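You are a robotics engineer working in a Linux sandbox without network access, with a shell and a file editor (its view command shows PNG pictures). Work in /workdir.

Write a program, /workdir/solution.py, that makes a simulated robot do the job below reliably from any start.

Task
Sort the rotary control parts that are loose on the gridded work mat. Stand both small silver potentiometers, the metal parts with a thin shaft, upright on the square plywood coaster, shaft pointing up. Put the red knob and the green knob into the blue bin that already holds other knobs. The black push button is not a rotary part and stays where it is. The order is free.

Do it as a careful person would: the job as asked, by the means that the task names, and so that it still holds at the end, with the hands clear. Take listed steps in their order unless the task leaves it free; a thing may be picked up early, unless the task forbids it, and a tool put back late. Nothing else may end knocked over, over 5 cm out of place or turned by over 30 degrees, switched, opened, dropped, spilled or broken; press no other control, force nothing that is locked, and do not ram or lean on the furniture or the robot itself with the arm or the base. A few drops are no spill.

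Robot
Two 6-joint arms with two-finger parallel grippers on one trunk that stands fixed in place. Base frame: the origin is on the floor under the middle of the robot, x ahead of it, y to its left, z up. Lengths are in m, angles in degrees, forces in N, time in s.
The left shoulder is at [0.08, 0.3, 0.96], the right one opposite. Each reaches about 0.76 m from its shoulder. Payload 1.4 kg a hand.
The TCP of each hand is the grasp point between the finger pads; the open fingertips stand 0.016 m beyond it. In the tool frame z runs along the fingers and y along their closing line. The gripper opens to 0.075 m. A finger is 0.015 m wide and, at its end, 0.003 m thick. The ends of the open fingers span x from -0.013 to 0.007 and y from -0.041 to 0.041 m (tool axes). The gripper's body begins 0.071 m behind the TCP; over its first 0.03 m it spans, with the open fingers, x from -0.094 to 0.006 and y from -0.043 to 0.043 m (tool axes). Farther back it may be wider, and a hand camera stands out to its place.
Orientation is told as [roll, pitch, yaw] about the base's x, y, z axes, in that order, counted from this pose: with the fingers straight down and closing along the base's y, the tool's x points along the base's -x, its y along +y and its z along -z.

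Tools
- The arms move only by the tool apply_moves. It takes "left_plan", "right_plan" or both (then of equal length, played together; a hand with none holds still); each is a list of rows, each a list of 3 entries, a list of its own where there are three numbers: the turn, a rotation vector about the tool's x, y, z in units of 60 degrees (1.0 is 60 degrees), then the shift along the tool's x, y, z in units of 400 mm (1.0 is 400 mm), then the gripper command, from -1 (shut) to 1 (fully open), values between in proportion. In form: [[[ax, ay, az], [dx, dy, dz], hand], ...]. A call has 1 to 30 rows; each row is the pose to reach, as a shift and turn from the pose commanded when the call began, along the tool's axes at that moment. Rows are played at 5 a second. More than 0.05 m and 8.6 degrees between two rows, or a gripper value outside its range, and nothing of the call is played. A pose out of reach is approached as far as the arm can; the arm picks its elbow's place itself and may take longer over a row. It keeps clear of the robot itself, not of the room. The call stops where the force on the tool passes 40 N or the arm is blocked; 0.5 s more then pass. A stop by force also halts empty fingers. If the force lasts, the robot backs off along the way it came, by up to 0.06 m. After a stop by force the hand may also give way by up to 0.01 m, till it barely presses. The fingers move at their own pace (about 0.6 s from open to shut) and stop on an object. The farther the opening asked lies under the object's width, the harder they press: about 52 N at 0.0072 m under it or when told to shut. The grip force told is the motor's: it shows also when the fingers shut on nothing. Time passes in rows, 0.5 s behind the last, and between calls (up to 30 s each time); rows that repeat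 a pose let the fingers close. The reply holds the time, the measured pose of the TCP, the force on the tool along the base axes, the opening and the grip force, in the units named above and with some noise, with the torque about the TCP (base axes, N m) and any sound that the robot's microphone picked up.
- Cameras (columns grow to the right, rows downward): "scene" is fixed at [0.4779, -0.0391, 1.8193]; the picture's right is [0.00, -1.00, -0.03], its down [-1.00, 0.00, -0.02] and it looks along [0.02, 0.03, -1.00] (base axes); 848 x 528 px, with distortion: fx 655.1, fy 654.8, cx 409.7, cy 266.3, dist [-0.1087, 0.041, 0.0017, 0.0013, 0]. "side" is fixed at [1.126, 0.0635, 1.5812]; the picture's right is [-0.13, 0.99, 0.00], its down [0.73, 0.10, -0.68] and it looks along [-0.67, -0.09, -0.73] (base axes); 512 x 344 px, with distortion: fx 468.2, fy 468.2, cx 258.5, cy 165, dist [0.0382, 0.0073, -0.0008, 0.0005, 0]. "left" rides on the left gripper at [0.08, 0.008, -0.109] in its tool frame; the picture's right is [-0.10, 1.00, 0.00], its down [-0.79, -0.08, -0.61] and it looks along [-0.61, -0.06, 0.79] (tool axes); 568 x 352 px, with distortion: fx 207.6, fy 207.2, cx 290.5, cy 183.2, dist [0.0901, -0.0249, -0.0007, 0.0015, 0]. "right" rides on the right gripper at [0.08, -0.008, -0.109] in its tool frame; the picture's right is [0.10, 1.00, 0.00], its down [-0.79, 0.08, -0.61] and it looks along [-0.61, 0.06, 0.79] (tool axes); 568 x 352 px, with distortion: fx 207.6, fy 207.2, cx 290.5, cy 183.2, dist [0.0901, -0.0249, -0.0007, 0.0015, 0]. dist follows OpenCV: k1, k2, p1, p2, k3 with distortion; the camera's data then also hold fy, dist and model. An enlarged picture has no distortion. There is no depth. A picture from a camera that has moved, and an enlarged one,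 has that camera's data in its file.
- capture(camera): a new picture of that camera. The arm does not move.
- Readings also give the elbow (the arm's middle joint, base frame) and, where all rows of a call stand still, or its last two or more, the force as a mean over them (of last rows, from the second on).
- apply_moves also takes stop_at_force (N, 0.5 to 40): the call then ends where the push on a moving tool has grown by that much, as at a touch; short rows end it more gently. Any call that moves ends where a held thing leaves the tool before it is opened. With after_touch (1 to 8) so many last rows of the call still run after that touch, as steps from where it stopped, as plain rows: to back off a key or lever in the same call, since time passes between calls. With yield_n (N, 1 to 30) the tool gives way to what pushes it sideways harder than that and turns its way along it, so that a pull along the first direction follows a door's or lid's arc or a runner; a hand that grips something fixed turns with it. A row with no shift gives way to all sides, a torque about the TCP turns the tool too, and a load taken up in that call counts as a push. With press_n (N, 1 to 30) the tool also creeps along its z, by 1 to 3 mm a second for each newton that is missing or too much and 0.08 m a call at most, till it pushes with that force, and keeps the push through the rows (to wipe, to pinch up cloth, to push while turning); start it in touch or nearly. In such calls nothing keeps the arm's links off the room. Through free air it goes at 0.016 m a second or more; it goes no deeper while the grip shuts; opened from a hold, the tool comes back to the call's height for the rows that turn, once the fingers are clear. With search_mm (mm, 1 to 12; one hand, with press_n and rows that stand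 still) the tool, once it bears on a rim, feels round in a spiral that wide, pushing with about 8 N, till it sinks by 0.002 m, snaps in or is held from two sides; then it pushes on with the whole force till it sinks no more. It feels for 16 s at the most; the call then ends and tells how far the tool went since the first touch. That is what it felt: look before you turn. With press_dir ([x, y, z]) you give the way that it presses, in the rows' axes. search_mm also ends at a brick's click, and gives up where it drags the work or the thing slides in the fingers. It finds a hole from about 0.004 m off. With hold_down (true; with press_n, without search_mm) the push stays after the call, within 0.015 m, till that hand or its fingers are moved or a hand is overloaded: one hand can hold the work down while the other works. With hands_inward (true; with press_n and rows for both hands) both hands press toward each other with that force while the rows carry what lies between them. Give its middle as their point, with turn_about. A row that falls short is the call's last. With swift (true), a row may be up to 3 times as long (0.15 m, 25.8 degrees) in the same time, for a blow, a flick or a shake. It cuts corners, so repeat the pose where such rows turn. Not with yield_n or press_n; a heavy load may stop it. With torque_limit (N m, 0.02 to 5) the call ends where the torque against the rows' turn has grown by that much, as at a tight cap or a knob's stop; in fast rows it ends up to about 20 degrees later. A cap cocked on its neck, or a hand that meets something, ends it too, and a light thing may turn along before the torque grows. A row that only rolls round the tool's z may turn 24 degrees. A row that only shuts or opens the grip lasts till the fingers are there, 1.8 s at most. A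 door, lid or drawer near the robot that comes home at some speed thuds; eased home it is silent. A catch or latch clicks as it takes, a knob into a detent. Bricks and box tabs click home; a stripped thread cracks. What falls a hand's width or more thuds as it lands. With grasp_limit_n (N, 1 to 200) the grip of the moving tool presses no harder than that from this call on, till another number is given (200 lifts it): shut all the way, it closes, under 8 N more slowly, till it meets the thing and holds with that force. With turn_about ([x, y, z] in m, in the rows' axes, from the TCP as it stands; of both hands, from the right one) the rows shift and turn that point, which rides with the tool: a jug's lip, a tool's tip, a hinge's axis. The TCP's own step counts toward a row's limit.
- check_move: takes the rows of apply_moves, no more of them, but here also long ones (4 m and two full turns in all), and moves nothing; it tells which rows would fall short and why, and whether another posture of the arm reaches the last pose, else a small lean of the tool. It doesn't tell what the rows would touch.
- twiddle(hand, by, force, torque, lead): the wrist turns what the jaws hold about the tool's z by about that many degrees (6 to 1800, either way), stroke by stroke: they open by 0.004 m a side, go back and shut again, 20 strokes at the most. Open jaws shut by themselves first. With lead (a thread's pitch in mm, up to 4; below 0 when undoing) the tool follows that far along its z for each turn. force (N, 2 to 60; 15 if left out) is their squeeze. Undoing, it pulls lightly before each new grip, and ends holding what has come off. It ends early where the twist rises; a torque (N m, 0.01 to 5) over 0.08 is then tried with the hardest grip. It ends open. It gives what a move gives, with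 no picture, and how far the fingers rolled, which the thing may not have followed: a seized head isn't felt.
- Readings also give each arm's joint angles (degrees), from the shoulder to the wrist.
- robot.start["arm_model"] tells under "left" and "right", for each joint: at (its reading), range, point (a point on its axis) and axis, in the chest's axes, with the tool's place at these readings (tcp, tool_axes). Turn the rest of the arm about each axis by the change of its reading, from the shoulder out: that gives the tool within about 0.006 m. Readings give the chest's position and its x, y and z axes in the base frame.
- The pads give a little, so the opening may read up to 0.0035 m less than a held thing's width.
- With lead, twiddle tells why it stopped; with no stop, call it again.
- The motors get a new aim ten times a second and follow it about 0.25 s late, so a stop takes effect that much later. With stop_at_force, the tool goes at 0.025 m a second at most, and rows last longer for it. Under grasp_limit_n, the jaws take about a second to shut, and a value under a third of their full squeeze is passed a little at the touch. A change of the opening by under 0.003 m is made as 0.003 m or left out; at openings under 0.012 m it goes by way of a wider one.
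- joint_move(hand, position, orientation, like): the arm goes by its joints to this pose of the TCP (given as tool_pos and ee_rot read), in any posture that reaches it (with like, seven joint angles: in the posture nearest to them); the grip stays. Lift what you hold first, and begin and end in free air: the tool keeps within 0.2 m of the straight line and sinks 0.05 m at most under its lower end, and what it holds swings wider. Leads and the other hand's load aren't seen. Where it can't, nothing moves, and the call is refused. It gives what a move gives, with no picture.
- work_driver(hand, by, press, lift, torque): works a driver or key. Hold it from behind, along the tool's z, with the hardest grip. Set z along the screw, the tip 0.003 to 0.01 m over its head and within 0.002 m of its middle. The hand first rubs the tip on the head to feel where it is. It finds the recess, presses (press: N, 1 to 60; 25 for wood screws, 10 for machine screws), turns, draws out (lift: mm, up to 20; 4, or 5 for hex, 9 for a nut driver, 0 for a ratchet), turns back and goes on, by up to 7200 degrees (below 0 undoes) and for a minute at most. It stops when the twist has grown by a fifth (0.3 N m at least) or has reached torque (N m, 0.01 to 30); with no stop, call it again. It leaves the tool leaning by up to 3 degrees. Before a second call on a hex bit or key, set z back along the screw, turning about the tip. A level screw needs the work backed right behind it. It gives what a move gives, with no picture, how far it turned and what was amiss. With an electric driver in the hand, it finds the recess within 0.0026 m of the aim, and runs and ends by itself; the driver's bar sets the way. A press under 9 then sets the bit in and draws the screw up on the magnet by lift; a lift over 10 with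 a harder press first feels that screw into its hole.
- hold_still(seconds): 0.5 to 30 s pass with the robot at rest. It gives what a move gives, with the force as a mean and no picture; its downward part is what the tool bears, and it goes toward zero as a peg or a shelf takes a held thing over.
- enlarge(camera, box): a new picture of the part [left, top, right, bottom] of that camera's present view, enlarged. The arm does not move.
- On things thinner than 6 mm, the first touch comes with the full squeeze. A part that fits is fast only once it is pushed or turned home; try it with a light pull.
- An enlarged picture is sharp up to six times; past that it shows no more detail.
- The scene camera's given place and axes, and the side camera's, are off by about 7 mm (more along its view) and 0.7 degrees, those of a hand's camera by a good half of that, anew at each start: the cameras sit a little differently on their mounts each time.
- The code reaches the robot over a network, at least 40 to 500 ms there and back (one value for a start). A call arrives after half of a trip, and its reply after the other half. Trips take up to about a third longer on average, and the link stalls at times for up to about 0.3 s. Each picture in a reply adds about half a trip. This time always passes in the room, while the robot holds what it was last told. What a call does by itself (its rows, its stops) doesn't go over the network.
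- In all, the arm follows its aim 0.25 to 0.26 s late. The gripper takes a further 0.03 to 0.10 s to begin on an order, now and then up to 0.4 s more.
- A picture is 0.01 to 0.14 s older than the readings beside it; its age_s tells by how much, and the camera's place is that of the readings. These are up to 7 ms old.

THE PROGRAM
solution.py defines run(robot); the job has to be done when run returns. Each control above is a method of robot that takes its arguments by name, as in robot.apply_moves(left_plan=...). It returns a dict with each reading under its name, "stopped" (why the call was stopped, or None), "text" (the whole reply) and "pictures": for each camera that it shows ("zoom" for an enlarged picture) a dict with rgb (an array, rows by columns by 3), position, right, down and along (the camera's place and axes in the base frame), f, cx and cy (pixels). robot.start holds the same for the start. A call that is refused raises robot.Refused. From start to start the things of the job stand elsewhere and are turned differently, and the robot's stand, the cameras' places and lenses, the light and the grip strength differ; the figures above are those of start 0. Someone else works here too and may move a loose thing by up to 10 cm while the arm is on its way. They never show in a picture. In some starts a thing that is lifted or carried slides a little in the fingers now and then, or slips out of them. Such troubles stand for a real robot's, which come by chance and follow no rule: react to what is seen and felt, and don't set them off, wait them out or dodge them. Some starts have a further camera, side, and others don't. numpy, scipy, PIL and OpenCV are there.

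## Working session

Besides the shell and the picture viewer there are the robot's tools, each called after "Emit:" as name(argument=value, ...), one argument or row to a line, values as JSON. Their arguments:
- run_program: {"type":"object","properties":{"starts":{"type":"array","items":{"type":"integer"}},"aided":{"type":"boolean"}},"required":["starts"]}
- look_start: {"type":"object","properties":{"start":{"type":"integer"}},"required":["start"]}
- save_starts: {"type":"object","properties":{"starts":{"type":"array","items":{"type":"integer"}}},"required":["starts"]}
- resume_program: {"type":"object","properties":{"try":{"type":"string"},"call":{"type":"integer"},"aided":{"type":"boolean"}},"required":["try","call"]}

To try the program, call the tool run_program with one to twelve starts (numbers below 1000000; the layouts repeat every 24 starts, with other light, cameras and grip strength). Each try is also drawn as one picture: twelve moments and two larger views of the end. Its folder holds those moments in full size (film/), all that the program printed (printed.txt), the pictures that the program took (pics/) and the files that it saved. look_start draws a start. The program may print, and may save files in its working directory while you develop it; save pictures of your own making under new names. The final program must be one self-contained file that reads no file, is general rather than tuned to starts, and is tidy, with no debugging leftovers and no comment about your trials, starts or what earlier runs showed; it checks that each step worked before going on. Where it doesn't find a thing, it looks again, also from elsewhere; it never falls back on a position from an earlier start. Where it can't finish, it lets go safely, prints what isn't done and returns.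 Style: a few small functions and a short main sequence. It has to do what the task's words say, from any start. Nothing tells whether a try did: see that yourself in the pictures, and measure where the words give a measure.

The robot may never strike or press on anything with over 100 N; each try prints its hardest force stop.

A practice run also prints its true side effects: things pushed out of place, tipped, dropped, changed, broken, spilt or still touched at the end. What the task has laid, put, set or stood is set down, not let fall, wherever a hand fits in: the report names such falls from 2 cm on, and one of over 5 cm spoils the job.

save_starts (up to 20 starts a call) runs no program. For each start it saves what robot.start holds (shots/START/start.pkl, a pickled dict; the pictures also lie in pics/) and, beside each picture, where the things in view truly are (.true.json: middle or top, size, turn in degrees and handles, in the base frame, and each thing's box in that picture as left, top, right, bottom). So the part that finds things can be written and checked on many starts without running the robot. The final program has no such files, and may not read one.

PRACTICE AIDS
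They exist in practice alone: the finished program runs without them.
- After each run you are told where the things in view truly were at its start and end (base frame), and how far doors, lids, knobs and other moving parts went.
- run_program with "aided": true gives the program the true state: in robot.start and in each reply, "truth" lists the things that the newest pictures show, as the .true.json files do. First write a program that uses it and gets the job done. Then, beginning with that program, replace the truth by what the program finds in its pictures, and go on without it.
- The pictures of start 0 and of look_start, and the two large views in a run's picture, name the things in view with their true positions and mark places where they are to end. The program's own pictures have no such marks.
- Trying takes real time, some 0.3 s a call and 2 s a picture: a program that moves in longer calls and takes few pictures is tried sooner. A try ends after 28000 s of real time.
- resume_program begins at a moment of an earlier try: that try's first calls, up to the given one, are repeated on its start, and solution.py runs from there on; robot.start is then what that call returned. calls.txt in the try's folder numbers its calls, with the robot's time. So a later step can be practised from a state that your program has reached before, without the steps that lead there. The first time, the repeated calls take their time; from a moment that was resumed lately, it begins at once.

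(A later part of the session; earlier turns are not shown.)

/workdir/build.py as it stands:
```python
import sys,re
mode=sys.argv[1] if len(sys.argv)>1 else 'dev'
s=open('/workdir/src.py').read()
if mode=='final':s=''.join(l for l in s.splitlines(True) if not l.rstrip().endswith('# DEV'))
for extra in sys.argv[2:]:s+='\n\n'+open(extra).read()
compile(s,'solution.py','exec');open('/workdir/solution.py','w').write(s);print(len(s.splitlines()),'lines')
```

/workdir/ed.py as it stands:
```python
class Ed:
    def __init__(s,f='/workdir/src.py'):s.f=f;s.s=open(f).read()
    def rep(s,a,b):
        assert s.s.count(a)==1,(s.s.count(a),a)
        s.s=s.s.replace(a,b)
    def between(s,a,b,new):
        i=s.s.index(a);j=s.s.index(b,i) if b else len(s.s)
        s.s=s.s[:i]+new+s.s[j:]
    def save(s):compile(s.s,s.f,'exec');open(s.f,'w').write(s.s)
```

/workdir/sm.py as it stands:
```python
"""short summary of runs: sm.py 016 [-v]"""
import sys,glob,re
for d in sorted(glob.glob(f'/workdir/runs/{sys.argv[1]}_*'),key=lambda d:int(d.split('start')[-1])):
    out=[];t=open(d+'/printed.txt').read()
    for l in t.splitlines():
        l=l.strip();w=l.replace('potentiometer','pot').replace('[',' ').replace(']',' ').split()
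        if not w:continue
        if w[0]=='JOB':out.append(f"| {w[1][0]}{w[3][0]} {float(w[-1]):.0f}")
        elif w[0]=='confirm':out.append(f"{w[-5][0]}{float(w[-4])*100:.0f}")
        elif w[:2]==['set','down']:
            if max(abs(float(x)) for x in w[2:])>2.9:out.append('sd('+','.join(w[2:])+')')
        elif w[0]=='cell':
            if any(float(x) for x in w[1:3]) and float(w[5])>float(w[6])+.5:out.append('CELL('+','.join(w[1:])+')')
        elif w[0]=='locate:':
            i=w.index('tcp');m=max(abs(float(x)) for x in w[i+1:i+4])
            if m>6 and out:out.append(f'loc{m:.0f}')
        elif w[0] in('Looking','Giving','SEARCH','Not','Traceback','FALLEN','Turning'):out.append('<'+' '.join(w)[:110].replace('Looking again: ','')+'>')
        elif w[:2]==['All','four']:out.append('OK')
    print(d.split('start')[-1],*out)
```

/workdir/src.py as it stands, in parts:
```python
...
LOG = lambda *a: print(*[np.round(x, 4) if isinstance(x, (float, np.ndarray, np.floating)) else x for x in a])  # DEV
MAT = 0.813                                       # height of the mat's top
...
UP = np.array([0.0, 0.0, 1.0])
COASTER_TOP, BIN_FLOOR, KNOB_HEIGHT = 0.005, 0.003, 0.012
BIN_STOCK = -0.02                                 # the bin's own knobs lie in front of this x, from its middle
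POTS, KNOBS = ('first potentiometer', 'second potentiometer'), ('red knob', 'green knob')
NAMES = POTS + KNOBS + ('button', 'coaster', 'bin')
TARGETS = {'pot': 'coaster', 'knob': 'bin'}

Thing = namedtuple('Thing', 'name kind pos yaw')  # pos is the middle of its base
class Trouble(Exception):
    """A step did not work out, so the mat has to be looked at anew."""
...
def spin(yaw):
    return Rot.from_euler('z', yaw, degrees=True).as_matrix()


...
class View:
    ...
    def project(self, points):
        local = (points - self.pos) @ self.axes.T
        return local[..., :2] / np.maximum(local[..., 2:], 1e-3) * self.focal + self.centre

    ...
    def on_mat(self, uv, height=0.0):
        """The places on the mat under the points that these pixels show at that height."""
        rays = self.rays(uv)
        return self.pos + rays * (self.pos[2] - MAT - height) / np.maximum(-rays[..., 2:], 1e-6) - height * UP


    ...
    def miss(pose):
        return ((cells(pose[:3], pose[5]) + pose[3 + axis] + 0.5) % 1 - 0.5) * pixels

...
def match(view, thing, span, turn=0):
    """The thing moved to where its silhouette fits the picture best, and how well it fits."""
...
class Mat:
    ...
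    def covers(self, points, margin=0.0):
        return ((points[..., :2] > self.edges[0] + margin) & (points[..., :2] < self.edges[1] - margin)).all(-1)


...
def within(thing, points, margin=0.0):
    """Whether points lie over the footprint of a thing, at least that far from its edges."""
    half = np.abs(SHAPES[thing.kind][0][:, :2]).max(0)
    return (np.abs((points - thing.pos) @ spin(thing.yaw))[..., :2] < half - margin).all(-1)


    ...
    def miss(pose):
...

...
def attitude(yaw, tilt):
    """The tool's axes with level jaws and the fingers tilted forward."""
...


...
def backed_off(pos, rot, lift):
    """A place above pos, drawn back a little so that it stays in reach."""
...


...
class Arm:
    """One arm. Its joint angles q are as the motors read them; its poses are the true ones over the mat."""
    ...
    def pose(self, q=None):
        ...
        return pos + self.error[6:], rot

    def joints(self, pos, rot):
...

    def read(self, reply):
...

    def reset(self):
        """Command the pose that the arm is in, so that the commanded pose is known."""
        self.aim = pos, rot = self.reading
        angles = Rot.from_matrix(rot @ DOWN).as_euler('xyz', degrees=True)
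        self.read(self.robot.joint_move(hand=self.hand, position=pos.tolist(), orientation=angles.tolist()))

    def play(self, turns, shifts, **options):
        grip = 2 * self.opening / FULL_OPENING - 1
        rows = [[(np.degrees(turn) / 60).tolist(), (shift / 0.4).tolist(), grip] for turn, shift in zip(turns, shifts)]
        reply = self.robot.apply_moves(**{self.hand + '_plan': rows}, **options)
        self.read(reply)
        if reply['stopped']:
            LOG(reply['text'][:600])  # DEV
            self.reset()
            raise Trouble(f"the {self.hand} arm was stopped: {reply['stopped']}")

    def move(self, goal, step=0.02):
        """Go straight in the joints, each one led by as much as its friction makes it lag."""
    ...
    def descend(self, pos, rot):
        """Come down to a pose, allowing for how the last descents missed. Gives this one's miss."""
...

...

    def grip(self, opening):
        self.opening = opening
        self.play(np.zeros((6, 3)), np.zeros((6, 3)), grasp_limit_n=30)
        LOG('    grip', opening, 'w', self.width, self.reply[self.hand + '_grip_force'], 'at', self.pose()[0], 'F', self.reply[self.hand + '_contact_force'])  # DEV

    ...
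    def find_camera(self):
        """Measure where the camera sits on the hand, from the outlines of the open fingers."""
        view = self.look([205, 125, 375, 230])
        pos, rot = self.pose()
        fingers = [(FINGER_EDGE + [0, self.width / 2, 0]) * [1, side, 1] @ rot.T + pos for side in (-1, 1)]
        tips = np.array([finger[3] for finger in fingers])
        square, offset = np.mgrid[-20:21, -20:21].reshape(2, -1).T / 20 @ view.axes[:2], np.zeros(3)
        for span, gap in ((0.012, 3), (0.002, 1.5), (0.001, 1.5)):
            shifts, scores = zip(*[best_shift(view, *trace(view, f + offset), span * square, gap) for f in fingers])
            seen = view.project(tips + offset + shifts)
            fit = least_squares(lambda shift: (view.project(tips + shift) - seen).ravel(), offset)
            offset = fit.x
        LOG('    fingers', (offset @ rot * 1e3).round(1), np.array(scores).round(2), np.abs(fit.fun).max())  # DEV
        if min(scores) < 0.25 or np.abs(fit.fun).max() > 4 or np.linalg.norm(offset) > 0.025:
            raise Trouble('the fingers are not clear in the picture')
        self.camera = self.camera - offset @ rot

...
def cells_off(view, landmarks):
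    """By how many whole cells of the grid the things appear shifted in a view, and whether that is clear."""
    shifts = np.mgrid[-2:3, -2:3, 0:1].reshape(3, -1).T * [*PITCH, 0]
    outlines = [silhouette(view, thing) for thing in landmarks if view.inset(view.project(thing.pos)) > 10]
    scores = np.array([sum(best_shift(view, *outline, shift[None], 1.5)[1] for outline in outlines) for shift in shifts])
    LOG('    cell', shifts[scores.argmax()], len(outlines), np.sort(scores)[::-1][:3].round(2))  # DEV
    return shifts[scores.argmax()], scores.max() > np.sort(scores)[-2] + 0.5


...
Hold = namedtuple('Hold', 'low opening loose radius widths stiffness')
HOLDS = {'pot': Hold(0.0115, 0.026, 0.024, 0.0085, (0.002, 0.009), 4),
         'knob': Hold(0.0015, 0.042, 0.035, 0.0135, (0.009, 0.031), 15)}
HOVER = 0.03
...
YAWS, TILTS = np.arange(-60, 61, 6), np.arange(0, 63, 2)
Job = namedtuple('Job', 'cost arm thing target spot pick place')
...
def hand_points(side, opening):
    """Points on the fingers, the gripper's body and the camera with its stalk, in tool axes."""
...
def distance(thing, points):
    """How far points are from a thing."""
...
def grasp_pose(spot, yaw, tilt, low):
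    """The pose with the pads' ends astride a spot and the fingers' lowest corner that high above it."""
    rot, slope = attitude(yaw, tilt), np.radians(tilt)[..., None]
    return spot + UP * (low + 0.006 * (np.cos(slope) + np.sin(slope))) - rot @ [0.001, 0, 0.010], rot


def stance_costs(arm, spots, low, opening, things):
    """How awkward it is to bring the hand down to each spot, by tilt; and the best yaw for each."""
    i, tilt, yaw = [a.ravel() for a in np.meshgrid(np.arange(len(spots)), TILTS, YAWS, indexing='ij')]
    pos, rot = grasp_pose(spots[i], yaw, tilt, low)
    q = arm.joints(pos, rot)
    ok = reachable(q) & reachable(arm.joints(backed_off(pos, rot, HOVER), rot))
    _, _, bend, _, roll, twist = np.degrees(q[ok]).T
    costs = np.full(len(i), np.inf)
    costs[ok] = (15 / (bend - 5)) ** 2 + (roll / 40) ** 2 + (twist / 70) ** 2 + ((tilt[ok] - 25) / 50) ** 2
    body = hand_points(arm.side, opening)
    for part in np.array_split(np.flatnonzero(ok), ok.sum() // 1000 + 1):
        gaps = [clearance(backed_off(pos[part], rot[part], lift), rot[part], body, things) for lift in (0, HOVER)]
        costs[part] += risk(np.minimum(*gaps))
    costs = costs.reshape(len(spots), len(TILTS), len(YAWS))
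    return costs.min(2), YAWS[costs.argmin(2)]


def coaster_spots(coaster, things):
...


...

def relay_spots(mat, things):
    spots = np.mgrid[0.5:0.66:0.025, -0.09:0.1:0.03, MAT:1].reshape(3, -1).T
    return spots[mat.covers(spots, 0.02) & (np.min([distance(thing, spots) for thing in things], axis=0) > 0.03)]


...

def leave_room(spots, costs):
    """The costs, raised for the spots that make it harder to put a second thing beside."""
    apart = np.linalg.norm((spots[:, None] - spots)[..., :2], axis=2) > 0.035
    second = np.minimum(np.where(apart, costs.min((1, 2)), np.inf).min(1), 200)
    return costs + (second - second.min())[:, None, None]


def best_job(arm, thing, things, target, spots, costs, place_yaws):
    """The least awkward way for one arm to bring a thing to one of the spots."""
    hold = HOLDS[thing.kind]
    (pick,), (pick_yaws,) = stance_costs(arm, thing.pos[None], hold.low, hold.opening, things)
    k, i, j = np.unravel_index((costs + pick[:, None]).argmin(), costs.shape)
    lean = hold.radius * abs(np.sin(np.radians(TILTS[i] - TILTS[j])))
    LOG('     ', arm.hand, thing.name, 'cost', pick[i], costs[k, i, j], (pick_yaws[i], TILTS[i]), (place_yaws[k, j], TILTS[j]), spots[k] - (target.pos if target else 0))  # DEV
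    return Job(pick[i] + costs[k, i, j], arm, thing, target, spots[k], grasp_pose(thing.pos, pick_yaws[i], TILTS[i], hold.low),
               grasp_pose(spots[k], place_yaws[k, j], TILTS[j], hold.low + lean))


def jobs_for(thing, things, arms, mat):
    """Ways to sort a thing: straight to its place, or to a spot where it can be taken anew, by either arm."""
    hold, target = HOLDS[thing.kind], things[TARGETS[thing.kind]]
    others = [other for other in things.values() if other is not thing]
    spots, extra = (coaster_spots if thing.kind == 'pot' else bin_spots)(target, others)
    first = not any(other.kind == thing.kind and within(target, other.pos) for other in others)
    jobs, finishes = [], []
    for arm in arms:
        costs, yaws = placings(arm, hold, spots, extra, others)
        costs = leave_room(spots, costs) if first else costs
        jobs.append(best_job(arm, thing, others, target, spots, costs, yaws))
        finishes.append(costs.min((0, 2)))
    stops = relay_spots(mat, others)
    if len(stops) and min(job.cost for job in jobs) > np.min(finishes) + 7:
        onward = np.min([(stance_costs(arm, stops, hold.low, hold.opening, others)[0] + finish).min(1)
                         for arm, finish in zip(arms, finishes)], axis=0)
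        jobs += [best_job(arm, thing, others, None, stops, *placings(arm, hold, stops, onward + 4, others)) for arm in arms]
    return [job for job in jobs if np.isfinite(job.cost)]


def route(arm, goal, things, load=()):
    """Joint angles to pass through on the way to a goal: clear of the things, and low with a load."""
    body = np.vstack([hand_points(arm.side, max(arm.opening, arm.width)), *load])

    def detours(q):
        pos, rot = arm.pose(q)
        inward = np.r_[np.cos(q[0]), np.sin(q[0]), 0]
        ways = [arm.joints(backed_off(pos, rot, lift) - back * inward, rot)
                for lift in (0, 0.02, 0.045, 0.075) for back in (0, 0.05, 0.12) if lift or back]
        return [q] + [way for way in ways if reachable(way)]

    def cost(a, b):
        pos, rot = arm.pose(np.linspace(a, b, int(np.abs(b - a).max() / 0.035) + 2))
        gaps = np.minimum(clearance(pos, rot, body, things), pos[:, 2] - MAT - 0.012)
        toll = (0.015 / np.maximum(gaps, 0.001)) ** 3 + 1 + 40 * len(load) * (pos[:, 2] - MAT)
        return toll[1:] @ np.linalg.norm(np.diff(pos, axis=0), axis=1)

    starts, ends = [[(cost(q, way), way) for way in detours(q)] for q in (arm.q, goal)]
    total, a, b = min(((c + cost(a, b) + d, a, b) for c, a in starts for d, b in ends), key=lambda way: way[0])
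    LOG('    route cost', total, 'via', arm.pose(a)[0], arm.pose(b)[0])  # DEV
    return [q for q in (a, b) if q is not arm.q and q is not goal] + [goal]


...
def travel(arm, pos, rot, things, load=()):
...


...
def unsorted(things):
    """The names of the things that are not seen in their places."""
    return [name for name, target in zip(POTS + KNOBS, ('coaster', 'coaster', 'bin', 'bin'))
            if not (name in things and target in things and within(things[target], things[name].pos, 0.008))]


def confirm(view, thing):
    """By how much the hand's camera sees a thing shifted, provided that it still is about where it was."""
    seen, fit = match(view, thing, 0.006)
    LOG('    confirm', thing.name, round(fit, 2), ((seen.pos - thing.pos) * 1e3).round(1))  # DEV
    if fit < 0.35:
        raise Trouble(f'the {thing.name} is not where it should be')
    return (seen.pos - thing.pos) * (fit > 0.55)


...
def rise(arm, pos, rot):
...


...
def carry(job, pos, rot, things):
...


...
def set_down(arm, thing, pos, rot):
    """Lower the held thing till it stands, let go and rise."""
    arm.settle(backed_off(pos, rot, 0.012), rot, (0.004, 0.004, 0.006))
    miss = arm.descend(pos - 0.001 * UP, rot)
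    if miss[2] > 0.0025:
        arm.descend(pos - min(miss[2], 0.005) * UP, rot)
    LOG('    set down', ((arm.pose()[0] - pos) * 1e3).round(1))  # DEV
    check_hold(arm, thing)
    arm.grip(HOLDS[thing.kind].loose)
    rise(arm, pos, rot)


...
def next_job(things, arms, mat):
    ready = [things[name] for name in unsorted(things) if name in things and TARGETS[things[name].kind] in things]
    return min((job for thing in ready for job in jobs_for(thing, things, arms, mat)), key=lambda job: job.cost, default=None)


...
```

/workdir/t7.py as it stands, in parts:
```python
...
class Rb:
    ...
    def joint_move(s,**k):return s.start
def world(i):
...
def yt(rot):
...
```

```bash
cd /workdir && cat > p.py <<'E'
from ed import Ed
e=Ed()
e.rep("TARGETS = {'pot': 'coaster', 'knob': 'bin'}","TARGETS = {'pot': 'coaster', 'fallen': 'coaster', 'knob': 'bin'}")
e.rep("""         'knob': Hold(0.0015, 0.042, 0.035, 0.0135, (0.009, 0.031), 15)}""",
"""         'fallen': Hold(0.0015, 0.046, 0.036, 0.0085, (0.002, 0.028), 8),
         'knob': Hold(0.0015, 0.042, 0.035, 0.0135, (0.009, 0.031), 15)}""")
e.rep("(np.cos(slope) + np.sin(slope))","(np.cos(slope) + np.abs(np.sin(slope)))")
e.rep('''def stance_costs(arm, spots, low, opening, things):
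    """How awkward it is to bring the hand down to each spot, by tilt; and the best yaw for each."""
    i, tilt, yaw = [a.ravel() for a in np.meshgrid(np.arange(len(spots)), TILTS, YAWS, indexing='ij')]''',
'''def stance_costs(arm, spots, low, opening, things, tilts=TILTS, yaws=YAWS):
    """How awkward it is to bring the hand down, by spot, tilt and yaw."""
    i, tilt, yaw = [a.ravel() for a in np.meshgrid(np.arange(len(spots)), tilts, yaws, indexing='ij')]''')
e.rep("""    costs = costs.reshape(len(spots), len(TILTS), len(YAWS))
    return costs.min(2), YAWS[costs.argmin(2)]
""","""    return costs.reshape(len(spots), len(tilts), len(yaws))
""")
e.between("def relay_spots(","def leave_room(",'''def free_spots(mat, things, half_width):
    """Spots on the near part of the mat, away from its edge and from all things."""
    spots = np.mgrid[0.5:0.66:0.025, -half_width:half_width + 0.01:0.03, MAT:1].reshape(3, -1).T
    return spots[mat.covers(spots, 0.02) & (np.min([distance(thing, spots) for thing in things], axis=0) > 0.03)]


def placings(arm, hold, spots, extra, things):
    """The costs of setting a thing down, by spot, tilt at picking and tilt at placing; and the best yaws."""
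    costs = stance_costs(arm, spots, hold.low, hold.loose, things)
    return (costs.min(2) + extra[:, None])[:, None] + ((TILTS[:, None] - TILTS) / hold.stiffness) ** 2, YAWS[costs.argmin(2)]


''')
e.rep("""    (pick,), (pick_yaws,) = stance_costs(arm, thing.pos[None], hold.low, hold.opening, things)
""","""    picks = stance_costs(arm, thing.pos[None], hold.low, hold.opening, things)[0]
    pick, pick_yaws = picks.min(1), YAWS[picks.argmin(1)]
""")
e.rep('''def jobs_for(thing, things, arms, mat):''','''def righting_job(arm, thing, things, spots):
    """Tip a fallen potentiometer up, so that it finds its base; failing that, lay it with its shaft to the robot."""
    hold, tilts, yaws = HOLDS[thing.kind], np.arange(-24, 57, 8), np.arange(-120, 121, 10)
    tilt, yaw = [a.ravel() for a in np.meshgrid(tilts, yaws, indexing='ij')]
    picks = stance_costs(arm, thing.pos[None], hold.low, hold.opening, things, tilts, yaws).ravel()
    places = stance_costs(arm, spots, hold.low, hold.loose, things, tilts, yaws).reshape(len(spots), -1)
    held = spin(thing.yaw) @ [0.98, 0, -0.2] @ attitude(yaw, tilt)
    ahead, _, up = np.einsum('jab,ib->aij', attitude(yaw, tilt), held)
    outcomes = np.where(up > 0.8, 40 * (1 - up), 150 + 50 * ahead + ((tilt[:, None] - tilt) / hold.stiffness) ** 2)
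    costs = (picks + 30 * np.sin(np.radians(2 * (yaw - thing.yaw))) ** 2)[:, None] + places.min(0, initial=np.inf) + outcomes
    i, j = np.unravel_index(costs.argmin(), costs.shape)
    spot = spots[places[:, j].argmin()]
    LOG('      righting', arm.hand, thing.yaw, 'pick', picks[i], (yaw[i], tilt[i]), 'place', places[:, j].min(), (yaw[j], tilt[j]), spot, 'up', up[i, j], ahead[i, j])  # DEV
    return Job(costs[i, j], arm, thing, None, spot, grasp_pose(thing.pos, yaw[i], tilt[i], hold.low),
               grasp_pose(spot, yaw[j], tilt[j], hold.low + 0.001))


def jobs_for(thing, things, arms, mat):''')
e.rep("""    spots, extra = (coaster_spots if""","""    if thing.kind == 'fallen':
        return [righting_job(arm, thing, others, free_spots(mat, others, 0.33)) for arm in arms]
    spots, extra = (coaster_spots if""")
e.rep("stops = relay_spots(mat, others)","stops = free_spots(mat, others, 0.09)")
e.rep("hold.low, hold.opening, others)[0] + finish).min(1)","hold.low, hold.opening, others).min(2) + finish).min(1)")
e.rep("    return [job for job in jobs if np.isfinite(job.cost)]","    return jobs")
e.rep("""    return min((job for thing in ready for job in jobs_for(thing, things, arms, mat)), key=lambda job: job.cost, default=None)""",
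"""    jobs = [job for thing in ready for job in jobs_for(thing, things, arms, mat) if np.isfinite(job.cost)]
    return min(jobs, key=lambda job: job.cost, default=None)""")
e.rep("places.min(0, initial=np.inf)","places.min(0)")
e.rep('''"""Joint angles to pass through on the way to a goal: clear of the things, and low with a load."""
    body = np.vstack([hand_points(arm.side, max(arm.opening, arm.width)), *load])
''','''"""Joint angles to pass through on the way to a goal: clear of the things; with a load, low and over the mat."""
    body = np.vstack([hand_points(arm.side, max(arm.opening, arm.width)), *load])
    nearest = min(arm.pose()[0][0], arm.pose(goal)[0][0])
''')
e.rep("""        toll = (0.015 / np.maximum(gaps, 0.001)) ** 3 + 1 + 40 * len(load) * (pos[:, 2] - MAT)
""","""        exposure = 40 * (pos[:, 2] - MAT) + 200 * np.maximum(nearest - pos[:, 0], 0)
        toll = (0.015 / np.maximum(gaps, 0.001)) ** 3 + 1 + len(load) * exposure
""")
e.rep("""            if not (name in things and target in things and within(things[target], things[name].pos, 0.008))]""",
"""            if name not in things or target not in things or things[name].kind == 'fallen'
            or not within(things[target], things[name].pos, 0.008)]""")
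e.rep("""        arm.descend(pos - min(miss[2], 0.005) * UP, rot)
""","""        arm.nudge(-min(miss[2] - 0.001, 0.004) * UP)
""")
e.rep('''    def grip(self, opening):''','''    def nudge(self, shift):
        pos, rot = self.aim
        self.aim = pos + shift, rot
        self.play(np.zeros((3, 3)), np.tile(shift @ rot, (3, 1)))

    def grip(self, opening):''')
e.rep("""        reply = self.robot.apply_moves(**{self.hand + '_plan': rows}, **options)
        self.read(reply)
""","""        try:
            reply = self.robot.apply_moves(**{self.hand + '_plan': rows}, **options)
        except self.robot.Refused as refusal:
            self.reset()
            raise Trouble(f'a move was refused: {refusal}') from refusal
        self.read(reply)
""")
e.rep("""        self.read(self.robot.joint_move(hand=self.hand, position=pos.tolist(), orientation=angles.tolist()))
""","""        with suppress(self.robot.Refused):
            self.read(self.robot.joint_move(hand=self.hand, position=pos.tolist(), orientation=angles.tolist()))
""")
e.rep("if fit < 0.35:\n        raise Trouble(f'the {thing.name} is not where","if fit < 0.15:\n        raise Trouble(f'the {thing.name} is not where")
e.rep("(fit > 0.55)","(fit > 0.35)")
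e.rep("if min(scores) < 0.25 or","if min(scores) < 0.12 or")
e.rep("np.sort(scores)[-2] + 0.5","np.sort(scores)[-2] + 0.4")
e.save()
E
python p.py; cat t7.py
```

```text
# offline planner test on true layouts
import src,pickle,time,sys
from src import *
L=pickle.load(open('layouts.pkl','rb'))
OUT=[];src.LOG=lambda *a:OUT.append(a)
class Rb:
    start=pickle.load(open('shots/0/start.pkl','rb'))
    def joint_move(s,**k):return s.start
def world(i):
    l=L[i];P=lambda p:np.r_[p,MAT]
    T={POTS[0]:Thing(POTS[0],'pot',P(l['pots'][0]),0),POTS[1]:Thing(POTS[1],'pot',P(l['pots'][1]),0),KNOBS[0]:Thing(KNOBS[0],'knob',P(l['knobs'][0]),0),KNOBS[1]:Thing(KNOBS[1],'knob',P(l['knobs'][1]),0),
       'bin':Thing('bin','bin',P(l['bin']),0),'coaster':Thing('coaster','coaster',P(l['co']),l['coyaw']),'button':Thing('button','button',P(l['btn']),0)}
    m=Mat.__new__(Mat);m.edges=np.array([l['bin']+[.08-.305,.245-.58],l['bin']+[.38,.82]])
    return T,m
def yt(rot):
    a=Rot.from_matrix(rot@DOWN).as_euler('ZYX',degrees=True);return int(round(a[0])),int(round(-a[1]))
if __name__=='__main__':
  for i in map(int,sys.argv[1:]) if sys.argv[1:] else range(24):
    T,m=world(i);arms=[Arm(Rb(),h) for h in('left','right')];t=time.time();out=[]
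    for _ in range(8):
        jobs=[j for n in unsorted(T) for j in jobs_for(T[n],T,arms,m)]
        if not jobs:break
        j=min(jobs,key=lambda j:j.cost);h=HOLDS[j.thing.kind]
        p=j.spot.copy();dz=p[2]-MAT-BIN_FLOOR
        if j.target and j.target.kind=='bin':p[2]=MAT+BIN_FLOOR+(KNOB_HEIGHT if (p-T['bin'].pos)[0]<-.02 else 0)
        out.append(f"{j.arm.hand[0]}{j.thing.kind[0]}{'' if j.target else '>'} {j.cost:.0f} t{yt(j.pick[1])[1]}/{yt(j.place[1])[1]}"+(f" dz{dz*1e3:.0f} x{(p-T['bin'].pos)[0]*1e3:.0f} y{(p-T['bin'].pos)[1]*1e3:.0f}" if j.target and j.target.kind=='bin' else ''))
        T[j.thing.name]=j.thing._replace(pos=p)
    print(i,round(time.time()-t),' | '.join(out),'LEFT' if unsorted(T) else '',*unsorted(T),flush=True)
```

```bash
cd /workdir && sed -i 's/jobs=\[j for n in unsorted(T) for j in jobs_for(T\[n\],T,arms,m)\]/jobs=[j for n in unsorted(T) for j in jobs_for(T[n],T,arms,m) if np.isfinite(j.cost)]/' t7.py && cat > t12.py <<'E'
from t7 import *
rng=np.random.default_rng(0)
for k in range(12):
    T,m=world(k*2);arms=[Arm(Rb(),h) for h in('left','right')];t=time.time()
    p=T[POTS[0]].pos if k%2 else (T['coaster'].pos+[-.02,0,.005] if k%4 else T['coaster'].pos+[-.075,-.03,0])
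    th=Thing(POTS[0],'fallen',p,k*50%360);out=[f'{p[:2].round(2)} az {th.yaw}']
    for _ in range(4):
        T[POTS[0]]=th
        j=min(jobs_for(th,T,arms,m),key=lambda j:j.cost)
        s=j.place[1]@j.pick[1].T@spin(th.yaw)@[.98,0,-.2]
        out.append(f"{j.arm.hand[0]} {j.cost:.0f} {yt(j.pick[1])}->{yt(j.place[1])} {j.spot[:2].round(2)} up {s[2]:.2f}")
        if s[2]>.8 or not np.isfinite(j.cost):break
        th=th._replace(pos=j.spot,yaw=round(np.degrees(np.arctan2(s[1],s[0]))))
    print(round(time.time()-t),' | '.join(out),flush=True)
E
python t12.py
```

```text
Traceback (most recent call last):
  File "/workdir/t12.py", line 4, in <module>
    T,m=world(k*2);arms=[Arm(Rb(),h) for h in('left','right')];t=time.time()
                         ~~~^^^^^^^^
  File "/workdir/src.py", line 477, in __init__
    self.reset()
    ~~~~~~~~~~^^
  File "/workdir/src.py", line 514, in reset
    with suppress(self.robot.Refused):
                  ^^^^^^^^^^^^^^^^^^
AttributeError: 'Rb' object has no attribute 'Refused'
```

```bash
cd /workdir && sed -i 's/^class Rb:/class Rb:\n    Refused=KeyError/' t7.py && python t12.py
```

```text
3 [0.55 0.21] az 0 | l 109 (-90, 8)->(90, 8) [0.52 0.33] up -0.20 | l 8 (0, 48)->(80, -24) [0.52 0.3 ] up 0.87
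4 [0.68 0.16] az 50 | l 106 (-40, 40)->(90, 40) [0.52 0.33] up -0.20 | l 8 (0, 48)->(80, -24) [0.52 0.3 ] up 0.87
2 [0.68 0.25] az 100 | l inf (-120, -24)->(-120, -24) [0.52 0.15] up -0.20
2 [0.6  0.07] az 150 | l 9 (-30, 48)->(80, -24) [0.52 0.3 ] up 0.87
2 [0.65 0.17] az 200 | l 9 (20, 48)->(-80, -24) [0.52 0.3 ] up 0.87
2 [0.57 0.17] az 250 | l 14 (-120, -24)->(0, 48) [0.52 0.3 ] up 0.86
2 [0.71 0.27] az 300 | l inf (-120, -24)->(-120, -24) [0.52 0.12] up -0.20
1 [0.62 0.14] az 350 | l 141 (-70, 40)->(80, 40) [0.57 0.33] up -0.20 | l 10 (-40, 48)->(-100, -24) [0.57 0.3 ] up 0.87
4 [0.61 0.04] az 40 | r 132 (30, 40)->(120, 24) [ 0.5  -0.09] up -0.46 | l 8 (-50, 48)->(70, -24) [0.5 0.3] up 0.87
1 [0.57 0.04] az 90 | l 10 (90, -24)->(0, 48) [0.52 0.3 ] up 0.87
2 [0.69 0.17] az 140 | l inf (-120, -24)->(-120, -24) [0.52 0.12] up -0.20
2 [0.7  0.13] az 190 | l 9 (10, 48)->(70, -24) [0.5 0.3] up 0.87
```

```bash
cd /workdir && cat > p.py <<'E'
from ed import Ed
e=Ed()
e.rep('''def find_bin(top, masks, things):''','''def grounded(top, pos, height, things):
    """Where a thing stands that seems to be at pos on the mat, given that it may be on the coaster or in the bin."""
    base = COASTER_TOP * ('coaster' in things and within(things['coaster'], pos))
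    if 'bin' in things and within(things['bin'], pos):
        base = BIN_FLOOR + KNOB_HEIGHT * (pos[0] < things['bin'].pos[0] + BIN_STOCK + 0.005)
    return top.on_mat(top.project(pos + height * UP), base + height) + base * UP


def find_bin(top, masks, things):''')
e.between("""            if 'bin' in things and within(things['bin'], pos):
                base = BIN_FLOOR + KNOB_HEIGHT * (pos[0] < things['bin'].pos[0] + BIN_STOCK + 0.005)
                pos""","            LOG('  ', colour","""            knob, fit = match(top, Thing(colour + ' knob', 'knob', grounded(top, pos, 0.009, things), 0), 0.007)
""")
e.between("        base = COASTER_TOP * wood[v, u]","\n\ndef find_button","""        LOG('   fallen', top.on_mat((u, v), 0.009), yaws[v, u], round(score, 2))  # DEV
        if score > 0.4:
            yield Thing('pot', 'fallen', grounded(top, top.on_mat((u, v), 0.009), 0.009, things), yaws[v, u])
""")
e.rep("""    body = hand_points(arm.side, opening)
    for part in""","""    body = hand_points(arm.side, opening)
    things = [thing for thing in things if not (thing.kind == 'coaster' and within(thing, spots).all())]
    for part in""")
e.rep('''def park(arm, things):
    travel(arm, np.array([0.30, 0.38 * arm.side, 0.94]), attitude(12 * arm.side, 10), things)
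    arm.reset()
''','''def rise(arm, pos, rot):
    arm.move(arm.joints(backed_off(pos, rot, HOVER), rot), 0.008)


def park(arm, things):
    """Take the hand out of the scene camera's view; by a higher way if it is stopped."""
    pose = np.array([0.30, 0.38 * arm.side, 0.94]), attitude(12 * arm.side, 10)
    try:
        travel(arm, *pose, things)
    except Trouble:
        rise(arm, *arm.pose())
        travel(arm, *pose, things)
    arm.reset()
''')
e.rep('''def rise(arm, pos, rot):
    arm.move(arm.joints(backed_off(pos, rot, HOVER), rot), 0.008)


def pick_up''','''def pick_up''')
e.rep("except (Trouble, robot.Refused) as trouble:","except (Trouble, robot.Refused) as trouble:")
e.save()
E
python p.py; python t12.py
cat > e6.py <<'E'
_survey, _first = survey, [True]


def survey(mat, arms, stowed=()):
    things = _survey(mat, arms, stowed)
    if _first:
        _first.clear()
        arm = arms[0]
        rng = np.random.default_rng(int(arm.robot.start['pictures']['scene']['position'][0] * 1e4))
        for k, name in enumerate(POTS):
            thing = things[name]
            others = [t for t in things.values() if t is not thing]
            spots = thing.pos[None] if k == 0 else coaster_spots(things['coaster'], others)[0]
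            if k and rng.random() < 0.5:
                spots = thing.pos[None]
            elif k:
                spots = spots[within(things['coaster'], spots, 0.03)]
            job = best_job(arm, thing, others, None, spots, *placings(arm, HOLDS['pot'], spots, np.zeros(len(spots)), others))
            if not np.isfinite(job.cost):
                continue
            try:
                pick_up(job, mat, things)
                pos, rot = job.place
                carry(job, backed_off(pos, rot, HOVER), rot, things)
                q = arm.q.copy()
                q[5] = np.radians(105 * rng.choice([-1, 1]))
                arm.move(arm.joints(backed_off(pos, rot, 0.03), arm.pose(q)[1]))
                arm.grip(0.03)
            except Trouble as t:
                print('LAY fail', t)
            park(arm, things.values())
        print('FALLEN laid')
        things = _survey(mat, arms, stowed)
    print('FALLEN?', [(t.pos.round(3), t.yaw) for t in things.values() if t.kind == 'fallen'])
    return things
E
python build.py dev e6.py
```

```text
3 [0.55 0.21] az 0 | l 109 (-90, 8)->(90, 8) [0.52 0.33] up -0.20 | l 8 (0, 48)->(80, -24) [0.52 0.3 ] up 0.87
4 [0.68 0.16] az 50 | l 106 (-40, 40)->(90, 40) [0.52 0.33] up -0.20 | l 8 (0, 48)->(80, -24) [0.52 0.3 ] up 0.87
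2 [0.68 0.25] az 100 | l 37 (-60, 56)->(-80, -24) [0.52 0.3 ] up 0.87
2 [0.6  0.07] az 150 | l 9 (-30, 48)->(80, -24) [0.52 0.3 ] up 0.87
2 [0.65 0.17] az 200 | l 9 (20, 48)->(-80, -24) [0.52 0.3 ] up 0.87
2 [0.57 0.17] az 250 | l 14 (-120, -24)->(0, 48) [0.52 0.3 ] up 0.86
3 [0.71 0.27] az 300 | l 105 (30, 48)->(-90, 48) [ 0.52 -0.09] up -0.20 | r 9 (0, 48)->(-90, -24) [ 0.52 -0.33] up 0.87
2 [0.62 0.14] az 350 | l 141 (-70, 40)->(80, 40) [0.57 0.33] up -0.20 | l 10 (-40, 48)->(-100, -24) [0.57 0.3 ] up 0.87
4 [0.61 0.04] az 40 | r 132 (30, 40)->(120, 24) [ 0.5  -0.09] up -0.46 | l 8 (-50, 48)->(70, -24) [0.5 0.3] up 0.87
2 [0.57 0.04] az 90 | l 10 (90, -24)->(0, 48) [0.52 0.3 ] up 0.87
2 [0.69 0.17] az 140 | l 9 (-40, 48)->(-80, -24) [0.52 0.3 ] up 0.87
2 [0.7  0.13] az 190 | l 9 (10, 48)->(70, -24) [0.5 0.3] up 0.87
1074 lines
```

Emit:
run_program(
  starts=[144,145,150,133],
  aided=true,
)

```text
start 144: the program ran to its end; ended at 726 s after 300 calls; force stops 0; side effects: pot meter s2 tipped; picture: runs/018_start144/film.png
truly, at the start (base frame, m): potentiometer middle [0.555, 0.0, 0.824], turned -115.0 degrees; plywood coaster middle [0.62, 0.239, 0.815], turned -132.0 degrees; potentiometer middle [0.602, 0.151, 0.824], turned 122.0 degrees; molded knob middle [0.553, -0.275, 0.819], turned -22.0 degrees; bin for knobs top [0.705, -0.221, 0.816], turned -90.0 degrees; molded knob middle [0.533, -0.174, 0.819], turned -163.0 degrees; molded knob middle [0.634, -0.255, 0.822], turned -94.0 degrees; molded knob middle [0.634, -0.217, 0.822], turned -87.0 degrees; molded knob middle [0.634, -0.18, 0.822], turned -94.0 degrees; molded knob middle [0.67, -0.253, 0.822], turned -91.0 degrees; molded knob middle [0.67, -0.217, 0.822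], turned -88.0 degrees; molded knob middle [0.67, -0.18, 0.822], turned -90.0 degrees; arcade button middle [0.555, -0.041, 0.823], turned -90.0 degrees; bin for knobs middle [0.705, -0.221, 0.858], turned -90.0 degrees; middle cabinet first drawer middle [0.697, 0.4, 0.595], slid to 0.0 (shut 0.0, open 0.383)
truly, at the end (base frame, m): potentiometer middle [0.617, 0.211, 0.829], turned 61.0 degrees; plywood coaster middle [0.62, 0.239, 0.815], turned -131.0 degrees; potentiometer middle [0.607, 0.189, 0.821], turned -16.0 degrees; molded knob middle [0.738, -0.223, 0.822], turned -19.0 degrees; bin for knobs top [0.705, -0.221, 0.816], turned -90.0 degrees; molded knob middle [0.698, -0.223, 0.822], turned -175.0 degrees; molded knob middle [0.634, -0.255, 0.822], turned -94.0 degrees; molded knob middle [0.634, -0.217, 0.822], turned -87.0 degrees; molded knob middle [0.634, -0.18, 0.822], turned -94.0 degrees; molded knob middle [0.67, -0.253, 0.822], turned -91.0 degrees; molded knob middle [0.67, -0.217, 0.822], turned -88.0 degrees; molded knob middle [0.67, -0.18, 0.822], turned -90.0 degrees; arcade button middle [0.555, -0.041, 0.823], turned -90.0 degrees
truly, parts that move: middle cabinet first drawer slides from 0 (shut) to 383 (open) mm: 0 at the start, 0 to 0 on the way, 0 at the end; wide cabinet first drawer slides from 0 (shut) to 317 (open) mm: 0 at the start, 0 to 0 on the way, 0 at the end; middle cabinet second drawer slides from 0 (shut) to 383 (open) mm: 0 at the start, 0 to 0 on the way, 0 at the end

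start 145: the program ran to its end; ended at 610 s after 246 calls; force stops 0; side effects: pot meter s2 tipped; picture: runs/018_start145/film.png
truly, at the start (base frame, m): potentiometer middle [0.543, 0.178, 0.824], turned -95.0 degrees; plywood coaster middle [0.719, 0.246, 0.815], turned -117.0 degrees; potentiometer middle [0.593, 0.245, 0.824], turned -131.0 degrees; molded knob middle [0.527, -0.096, 0.819], turned -19.0 degrees; bin for knobs top [0.705, -0.186, 0.816], turned -90.0 degrees; molded knob middle [0.618, -0.088, 0.819], turned 143.0 degrees; molded knob middle [0.634, -0.22, 0.822], turned -94.0 degrees; molded knob middle [0.634, -0.182, 0.822], turned -87.0 degrees; molded knob middle [0.634, -0.145, 0.822], turned -94.0 degrees; molded knob middle [0.67, -0.218, 0.822], turned -91.0 degrees; molded knob middle [0.67, -0.182, 0.822], turned -88.0 degrees; molded knob middle [0.67, -0.145, 0.822], turned -90.0 degrees; bin for knobs middle [0.705, -0.186, 0.858], turned -90.0 degrees; arcade button middle [0.555, -0.006, 0.823], turned -90.0 degrees; middle cabinet first drawer middle [0.697, 0.35, 0.595], slid to 0.0 (shut 0.0, open 0.383); wide cabinet first drawer middle [0.684, -0.26, 0.543], slid to 0.0 (shut 0.0, open 0.317)
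truly, at the end (base frame, m): potentiometer middle [0.69, 0.237, 0.829], turned 139.0 degrees; plywood coaster middle [0.719, 0.246, 0.815], turned -116.0 degrees; potentiometer middle [0.555, 0.288, 0.819], turned 37.0 degrees; molded knob middle [0.699, -0.188, 0.822], turned -43.0 degrees; bin for knobs top [0.705, -0.186, 0.816], turned -90.0 degrees; molded knob middle [0.743, -0.187, 0.822], turned 180.0 degrees; molded knob middle [0.634, -0.22, 0.822], turned -94.0 degrees; molded knob middle [0.634, -0.182, 0.822], turned -87.0 degrees; molded knob middle [0.67, -0.218, 0.822], turned -91.0 degrees; molded knob middle [0.634, -0.145, 0.822], turned -94.0 degrees; molded knob middle [0.67, -0.182, 0.822], turned -88.0 degrees
truly, parts that move: middle cabinet first drawer slides from 0 (shut) to 383 (open) mm: 0 at the start, 0 to 0 on the way, 0 at the end; wide cabinet first drawer slides from 0 (shut) to 317 (open) mm: 0 at the start, 0 to 0 on the way, 0 at the end; middle cabinet second drawer slides from 0 (shut) to 383 (open) mm: 0 at the start, 0 to 0 on the way, 0 at the end

start 150: the program ran to its end; ended at 1095 s after 430 calls; force stops 0; side effects: pot meter s1 tipped; picture: runs/018_start150/film.png
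truly, at the start (base frame, m): potentiometer middle [0.604, 0.074, 0.824], turned 174.0 degrees; plywood coaster middle [0.515, 0.205, 0.815], turned 150.0 degrees; potentiometer middle [0.536, 0.339, 0.824], turned -74.0 degrees; molded knob middle [0.551, -0.109, 0.819], turned -25.0 degrees; bin for knobs top [0.685, -0.13, 0.816], turned -90.0 degrees; molded knob middle [0.507, -0.005, 0.819], turned -147.0 degrees; molded knob middle [0.614, -0.164, 0.822], turned -94.0 degrees; molded knob middle [0.614, -0.126, 0.822], turned -87.0 degrees; arcade button middle [0.535, 0.05, 0.823], turned -90.0 degrees; molded knob middle [0.65, -0.162, 0.822], turned -91.0 degrees; molded knob middle [0.614, -0.089, 0.822], turned -94.0 degrees; molded knob middle [0.65, -0.126, 0.822], turned -88.0 degrees; molded knob middle [0.65, -0.089, 0.822], turned -90.0 degrees; bin for knobs middle [0.685, -0.13, 0.858], turned -90.0 degrees; gridded work mat middle [0.765, 0.115, 0.811], turned -90.0 degrees
truly, at the end (base frame, m): potentiometer middle [0.492, 0.256, 0.822], turned -29.0 degrees; plywood coaster middle [0.515, 0.205, 0.815], turned 150.0 degrees; potentiometer middle [0.539, 0.213, 0.829], turned 51.0 degrees; molded knob middle [0.684, -0.125, 0.822], turned -28.0 degrees; bin for knobs top [0.685, -0.13, 0.816], turned -90.0 degrees; molded knob middle [0.714, -0.129, 0.822], turned -178.0 degrees; molded knob middle [0.614, -0.164, 0.822], turned -94.0 degrees; arcade button middle [0.535, 0.05, 0.823], turned -90.0 degrees; molded knob middle [0.614, -0.126, 0.822], turned -87.0 degrees; molded knob middle [0.65, -0.162, 0.822], turned -91.0 degrees; molded knob middle [0.614, -0.089, 0.822], turned -94.0 degrees
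truly, parts that move: wide cabinet first drawer slides from 0 (shut) to 317 (open) mm: 0 at the start, 0 to 0 on the way, 0 at the end; middle cabinet first drawer slides from 0 (shut) to 383 (open) mm: 0 at the start, 0 to 0 on the way, 0 at the end

start 133: the program ran to its end; ended at 520 s after 212 calls; force stops 0; side effects: none; picture: runs/018_start133/film.png
truly, at the start (base frame, m): potentiometer middle [0.534, -0.054, 0.824], turned -19.0 degrees; plywood coaster middle [0.7, 0.058, 0.815], turned 38.0 degrees; potentiometer middle [0.589, 0.107, 0.824], turned 172.0 degrees; molded knob middle [0.581, -0.132, 0.819], turned 23.0 degrees; bin for knobs top [0.716, -0.18, 0.816], turned -90.0 degrees; molded knob middle [0.666, -0.041, 0.819], turned -60.0 degrees; molded knob middle [0.645, -0.214, 0.822], turned -94.0 degrees; molded knob middle [0.645, -0.176, 0.822], turned -87.0 degrees; molded knob middle [0.645, -0.139, 0.822], turned -94.0 degrees; molded knob middle [0.681, -0.212, 0.822], turned -91.0 degrees; molded knob middle [0.681, -0.176, 0.822], turned -88.0 degrees; molded knob middle [0.681, -0.139, 0.822], turned -90.0 degrees; arcade button middle [0.566, 0.0, 0.823], turned -90.0 degrees; bin for knobs middle [0.716, -0.18, 0.858], turned -90.0 degrees
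truly, at the end (base frame, m): potentiometer middle [0.674, 0.062, 0.829], turned -1.0 degrees; plywood coaster middle [0.7, 0.058, 0.815], turned 38.0 degrees; potentiometer middle [0.704, 0.051, 0.829], turned -93.0 degrees; molded knob middle [0.715, -0.18, 0.822], turned 6.0 degrees; bin for knobs top [0.716, -0.18, 0.816], turned -90.0 degrees; molded knob middle [0.749, -0.18, 0.822], turned -70.0 degrees; molded knob middle [0.645, -0.214, 0.822], turned -94.0 degrees; molded knob middle [0.645, -0.176, 0.822], turned -87.0 degrees; molded knob middle [0.681, -0.212, 0.822], turned -91.0 degrees; molded knob middle [0.645, -0.139, 0.822], turned -94.0 degrees
truly, parts that move: wide cabinet first drawer slides from 0 (shut) to 317 (open) mm: 0 at the start, 0 to 0 on the way, 0 at the end; middle cabinet first drawer slides from 0 (shut) to 383 (open) mm: 0 at the start, 0 to 0 on the way, 0 at the end; middle cabinet second drawer slides from 0 (shut) to 383 (open) mm: 0 at the start, 0 to 0 on the way, 0 at the end
```

```bash
cd /workdir; python sm.py 018
```

```text
133 p38 p5 <FALLEN laid> | lp 2 p37 c60 | rk 6 k50 b47 | rk 5 k54 b40 | lp 104 p17 loc10 <the left arm was stopped: stopped in row 11 (left hand): the held thing left the tool; the comm> | lp 9 loc7 p27 | lp 3 p32 c58 OK
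144 p44 p44 <FALLEN laid> <SEARCH for 'second pot'> | rk 4 k54 b46 <SEARCH for 'second pot'> | rk 3 k55 b36 <SEARCH for 'second pot'> | lp 104 p13 <the second pot is not where it should be.> <SEARCH for 'second pot'> | lp 106 p29 loc9 sd(-1.3,-0.1,-4.1) <SEARCH for 'second pot'> | lp 9 p42 <SEARCH for 'second pot'> | lp 1 p38 c64 <SEARCH for 'second pot'> OK
145 p43 p45 <FALLEN laid> | rk 4 k48 b43 sd(-3.1,-1.2,-3.9) <SEARCH for 'second pot'> | lp 9 p17 <SEARCH for 'second pot'> | lp 2 p32 c57 | rk 9 k60 b43 | lp 25 p18 sd(-2.9,-0.3,-3.2) <SEARCH for 'second pot'> OK
150 CELL(0.,-0.0249,0.,5,2.22,0.42,0.35) loc8 p43 p37 <FALLEN laid> | lp 1 p19 <the first pot is not in the fingers.> <SEARCH for 'second pot'> | lp 1 p20 <the second pot is not in the fingers.> <SEARCH for 'second pot'> | lp 1 p19 <the second pot is not in the fingers.> <SEARCH for 'second pot'> | rk 4 k56 b54 <SEARCH for 'second pot'> | rk 3 k58 loc7 b52 <SEARCH for 'second pot'> | lp 1 p18 <the second pot is not in the fingers.> <SEARCH for 'second pot'> | lp 11 p12 <the second pot is not where it should be.> <SEARCH for 'second pot'> | lp 11 p13 <the second pot is not where it should be.> <SEARCH for 'second pot'> | lp 104 p35 <SEARCH for 'second pot'> | lp 9 p41 <SEARCH for 'second pot'> | lp 1 p47 c59 <SEARCH for 'second pot'> OK
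```

```bash
cd /workdir && for s in 144 145 150; do echo == $s; grep -E "pots|fallen|FALLEN|JOB|SEARCH|Looking|righting left" runs/018_start$s/printed.txt | sed 's/  */ /g' | cut -c1-230 | sed -n '/FALLEN laid/,$p' | awk 'NR<=14 || 0' ; echo ...; grep -E "pots|fallen|FALLEN|JOB|SEARCH|Looking" runs/018_start$s/printed.txt | sed 's/  */ /g' | cut -c1-230 | tail -12; done
```

```text
== 144
FALLEN laid
 pots []
 fallen [0.5853 0.0267 0.813 ] 20 0.69
 fallen [0.602 0.0323 0.813 ] 200 0.36
SEARCH for ['second potentiometer']
 pots [(0.8387, 0.2261, 0.813, 0.73, 0.2)]
 fallen [0.8434 0.2216 0.813 ] 180 0.59
 fallen [0.6156 0.2036 0.813 ] 290 0.58
FALLEN? [(array([0.585, 0.027, 0.813]), 20), (array([0.843, 0.222, 0.813]), 180)]
 righting left 20 pick 1.3847 (-70, 40) place 2.8216 (80, 40) [0.55 0.33 0.813] up -0.2 -0.9651
 righting left 180 pick inf (-120, -24) place 3.43 (-120, -24) [0.55 0.15 0.813] up -0.2 -0.98
JOB right red knob [ 0.5395 -0.1667 0.813 ] -> [ 0.7103 -0.2133 0.823 ] 4.3299
 pots []
 fallen [0.5853 0.0267 0.813 ] 20 0.69
...
SEARCH for ['second potentiometer']
 pots []
 fallen [0.6212 0.287 0.813 ] 340 0.61
 fallen [0.6179 0.2005 0.813 ] 180 0.53
FALLEN? [(array([0.615, 0.285, 0.818]), 340)]
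JOB left first potentiometer [0.5481 0.2984 0.813 ] -> [0.6291 0.217 0.818 ] 1.3424
 pots [(0.6234, 0.2174, 0.818, 0.99, 0.44)]
 fallen [0.6173 0.203 0.813 ] 250 0.33
 fallen [0.6242 0.1863 0.813 ] 170 0.28
SEARCH for ['second potentiometer']
 pots [(0.6225, 0.2175, 0.818, 0.74, 0.35)]
FALLEN? []
== 145
FALLEN laid
 pots []
 fallen [0.5297 0.1474 0.813 ] 250 0.8
 fallen [0.6052 0.2832 0.813 ] 90 0.45
FALLEN? [(array([0.53 , 0.147, 0.813]), 250), (array([0.605, 0.283, 0.813]), 90)]
 righting left 250 pick 3.1927 (-110, -24) place 0.5814 (0, 48) [0.55 0.3 0.813] up 0.8702 0.493
 righting left 90 pick 4.1163 (110, -24) place 0.5814 (0, 48) [0.55 0.3 0.813] up 0.814 0.4748
JOB right green knob [ 0.5342 -0.0941 0.813 ] -> [ 0.7107 -0.1846 0.823 ] 4.496
 pots []
 fallen [0.5297 0.1474 0.813 ] 250 0.8
 fallen [0.5241 0.1307 0.813 ] 70 0.31
SEARCH for ['second potentiometer']
 pots [(0.7454, -0.4886, 0.813, 0.64, 0.24), (0.7376, 0.2002, 0.818, 0.91, 0.27)]
FALLEN? [(array([0.53 , 0.147, 0.813]), 250)]
...
JOB right red knob [ 0.6242 -0.0866 0.813 ] -> [ 0.7464 -0.1842 0.816 ] 9.0536
 pots [(0.6959, 0.2371, 0.818, 0.99, 0.39)]
 fallen [0.6052 0.2832 0.813 ] 90 0.46
 fallen [ 0.5283 -0.5036 0.813 ] 150 0.12
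FALLEN? [(array([0.605, 0.283, 0.813]), 90)]
JOB left second potentiometer [0.6052 0.2832 0.813 ] -> [0.55 0.3 0.813] 24.5655
 pots [(0.6958, 0.2371, 0.818, 0.97, 0.38)]
 fallen [ 0.5311 -0.5036 0.813 ] 150 0.14
 fallen [ 0.5061 -0.5036 0.813 ] 90 0.12
SEARCH for ['second potentiometer']
 pots [(0.7367, 0.2126, 0.818, 0.92, 0.19), (0.6981, 0.2375, 0.818, 0.75, 0.38)]
FALLEN? []
== 150
FALLEN laid
 pots [(0.5063, 0.2606, 0.818, 1.0, 0.26)]
 fallen [0.5479 0.3683 0.813 ] 60 0.68
 fallen [0.4973 0.2477 0.813 ] 0 0.6
FALLEN? [(array([0.548, 0.368, 0.813]), 60)]
 righting left 60 pick 0.732 (-30, 8) place 1.8972 (90, 8) [0.525 0.33 0.813] up -0.2 -0.98
JOB left first potentiometer [0.5063 0.2606 0.818 ] -> [0.4915 0.2023 0.818 ] 0.8256
Looking again: the first potentiometer is not in the fingers.
 pots [(0.5022, 0.2629, 0.818, 0.8, 0.2)]
 fallen [0.5479 0.3683 0.813 ] 60 0.68
 fallen [0.5562 0.3835 0.813 ] 240 0.4
SEARCH for ['second potentiometer']
 pots [(0.7189, 0.2238, 0.813, 0.81, 0.29), (0.4936, 0.2643, 0.818, 0.9, 0.1)]
FALLEN? [(array([0.548, 0.368, 0.813]), 60)]
...
SEARCH for ['second potentiometer']
 pots [(0.5008, 0.2562, 0.818, 0.91, 0.13)]
 fallen [0.5052 0.2603 0.813 ] 220 0.71
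 fallen [0.9016 0.3109 0.813 ] 0 0.67
FALLEN? [(array([0.502, 0.259, 0.818]), 220)]
JOB left first potentiometer [0.5268 0.3274 0.813 ] -> [0.5465 0.2168 0.818 ] 0.9567
 pots [(0.5411, 0.2182, 0.818, 0.96, 0.45), (0.5022, 0.2627, 0.818, 0.78, 0.19)]
 fallen [0.5091 0.2615 0.813 ] 210 0.3
 fallen [0.491 0.2491 0.813 ] 40 0.29
SEARCH for ['second potentiometer']
 pots [(0.4975, 0.2559, 0.818, 0.89, 0.14), (0.5419, 0.2182, 0.818, 0.8, 0.41)]
FALLEN? []
```

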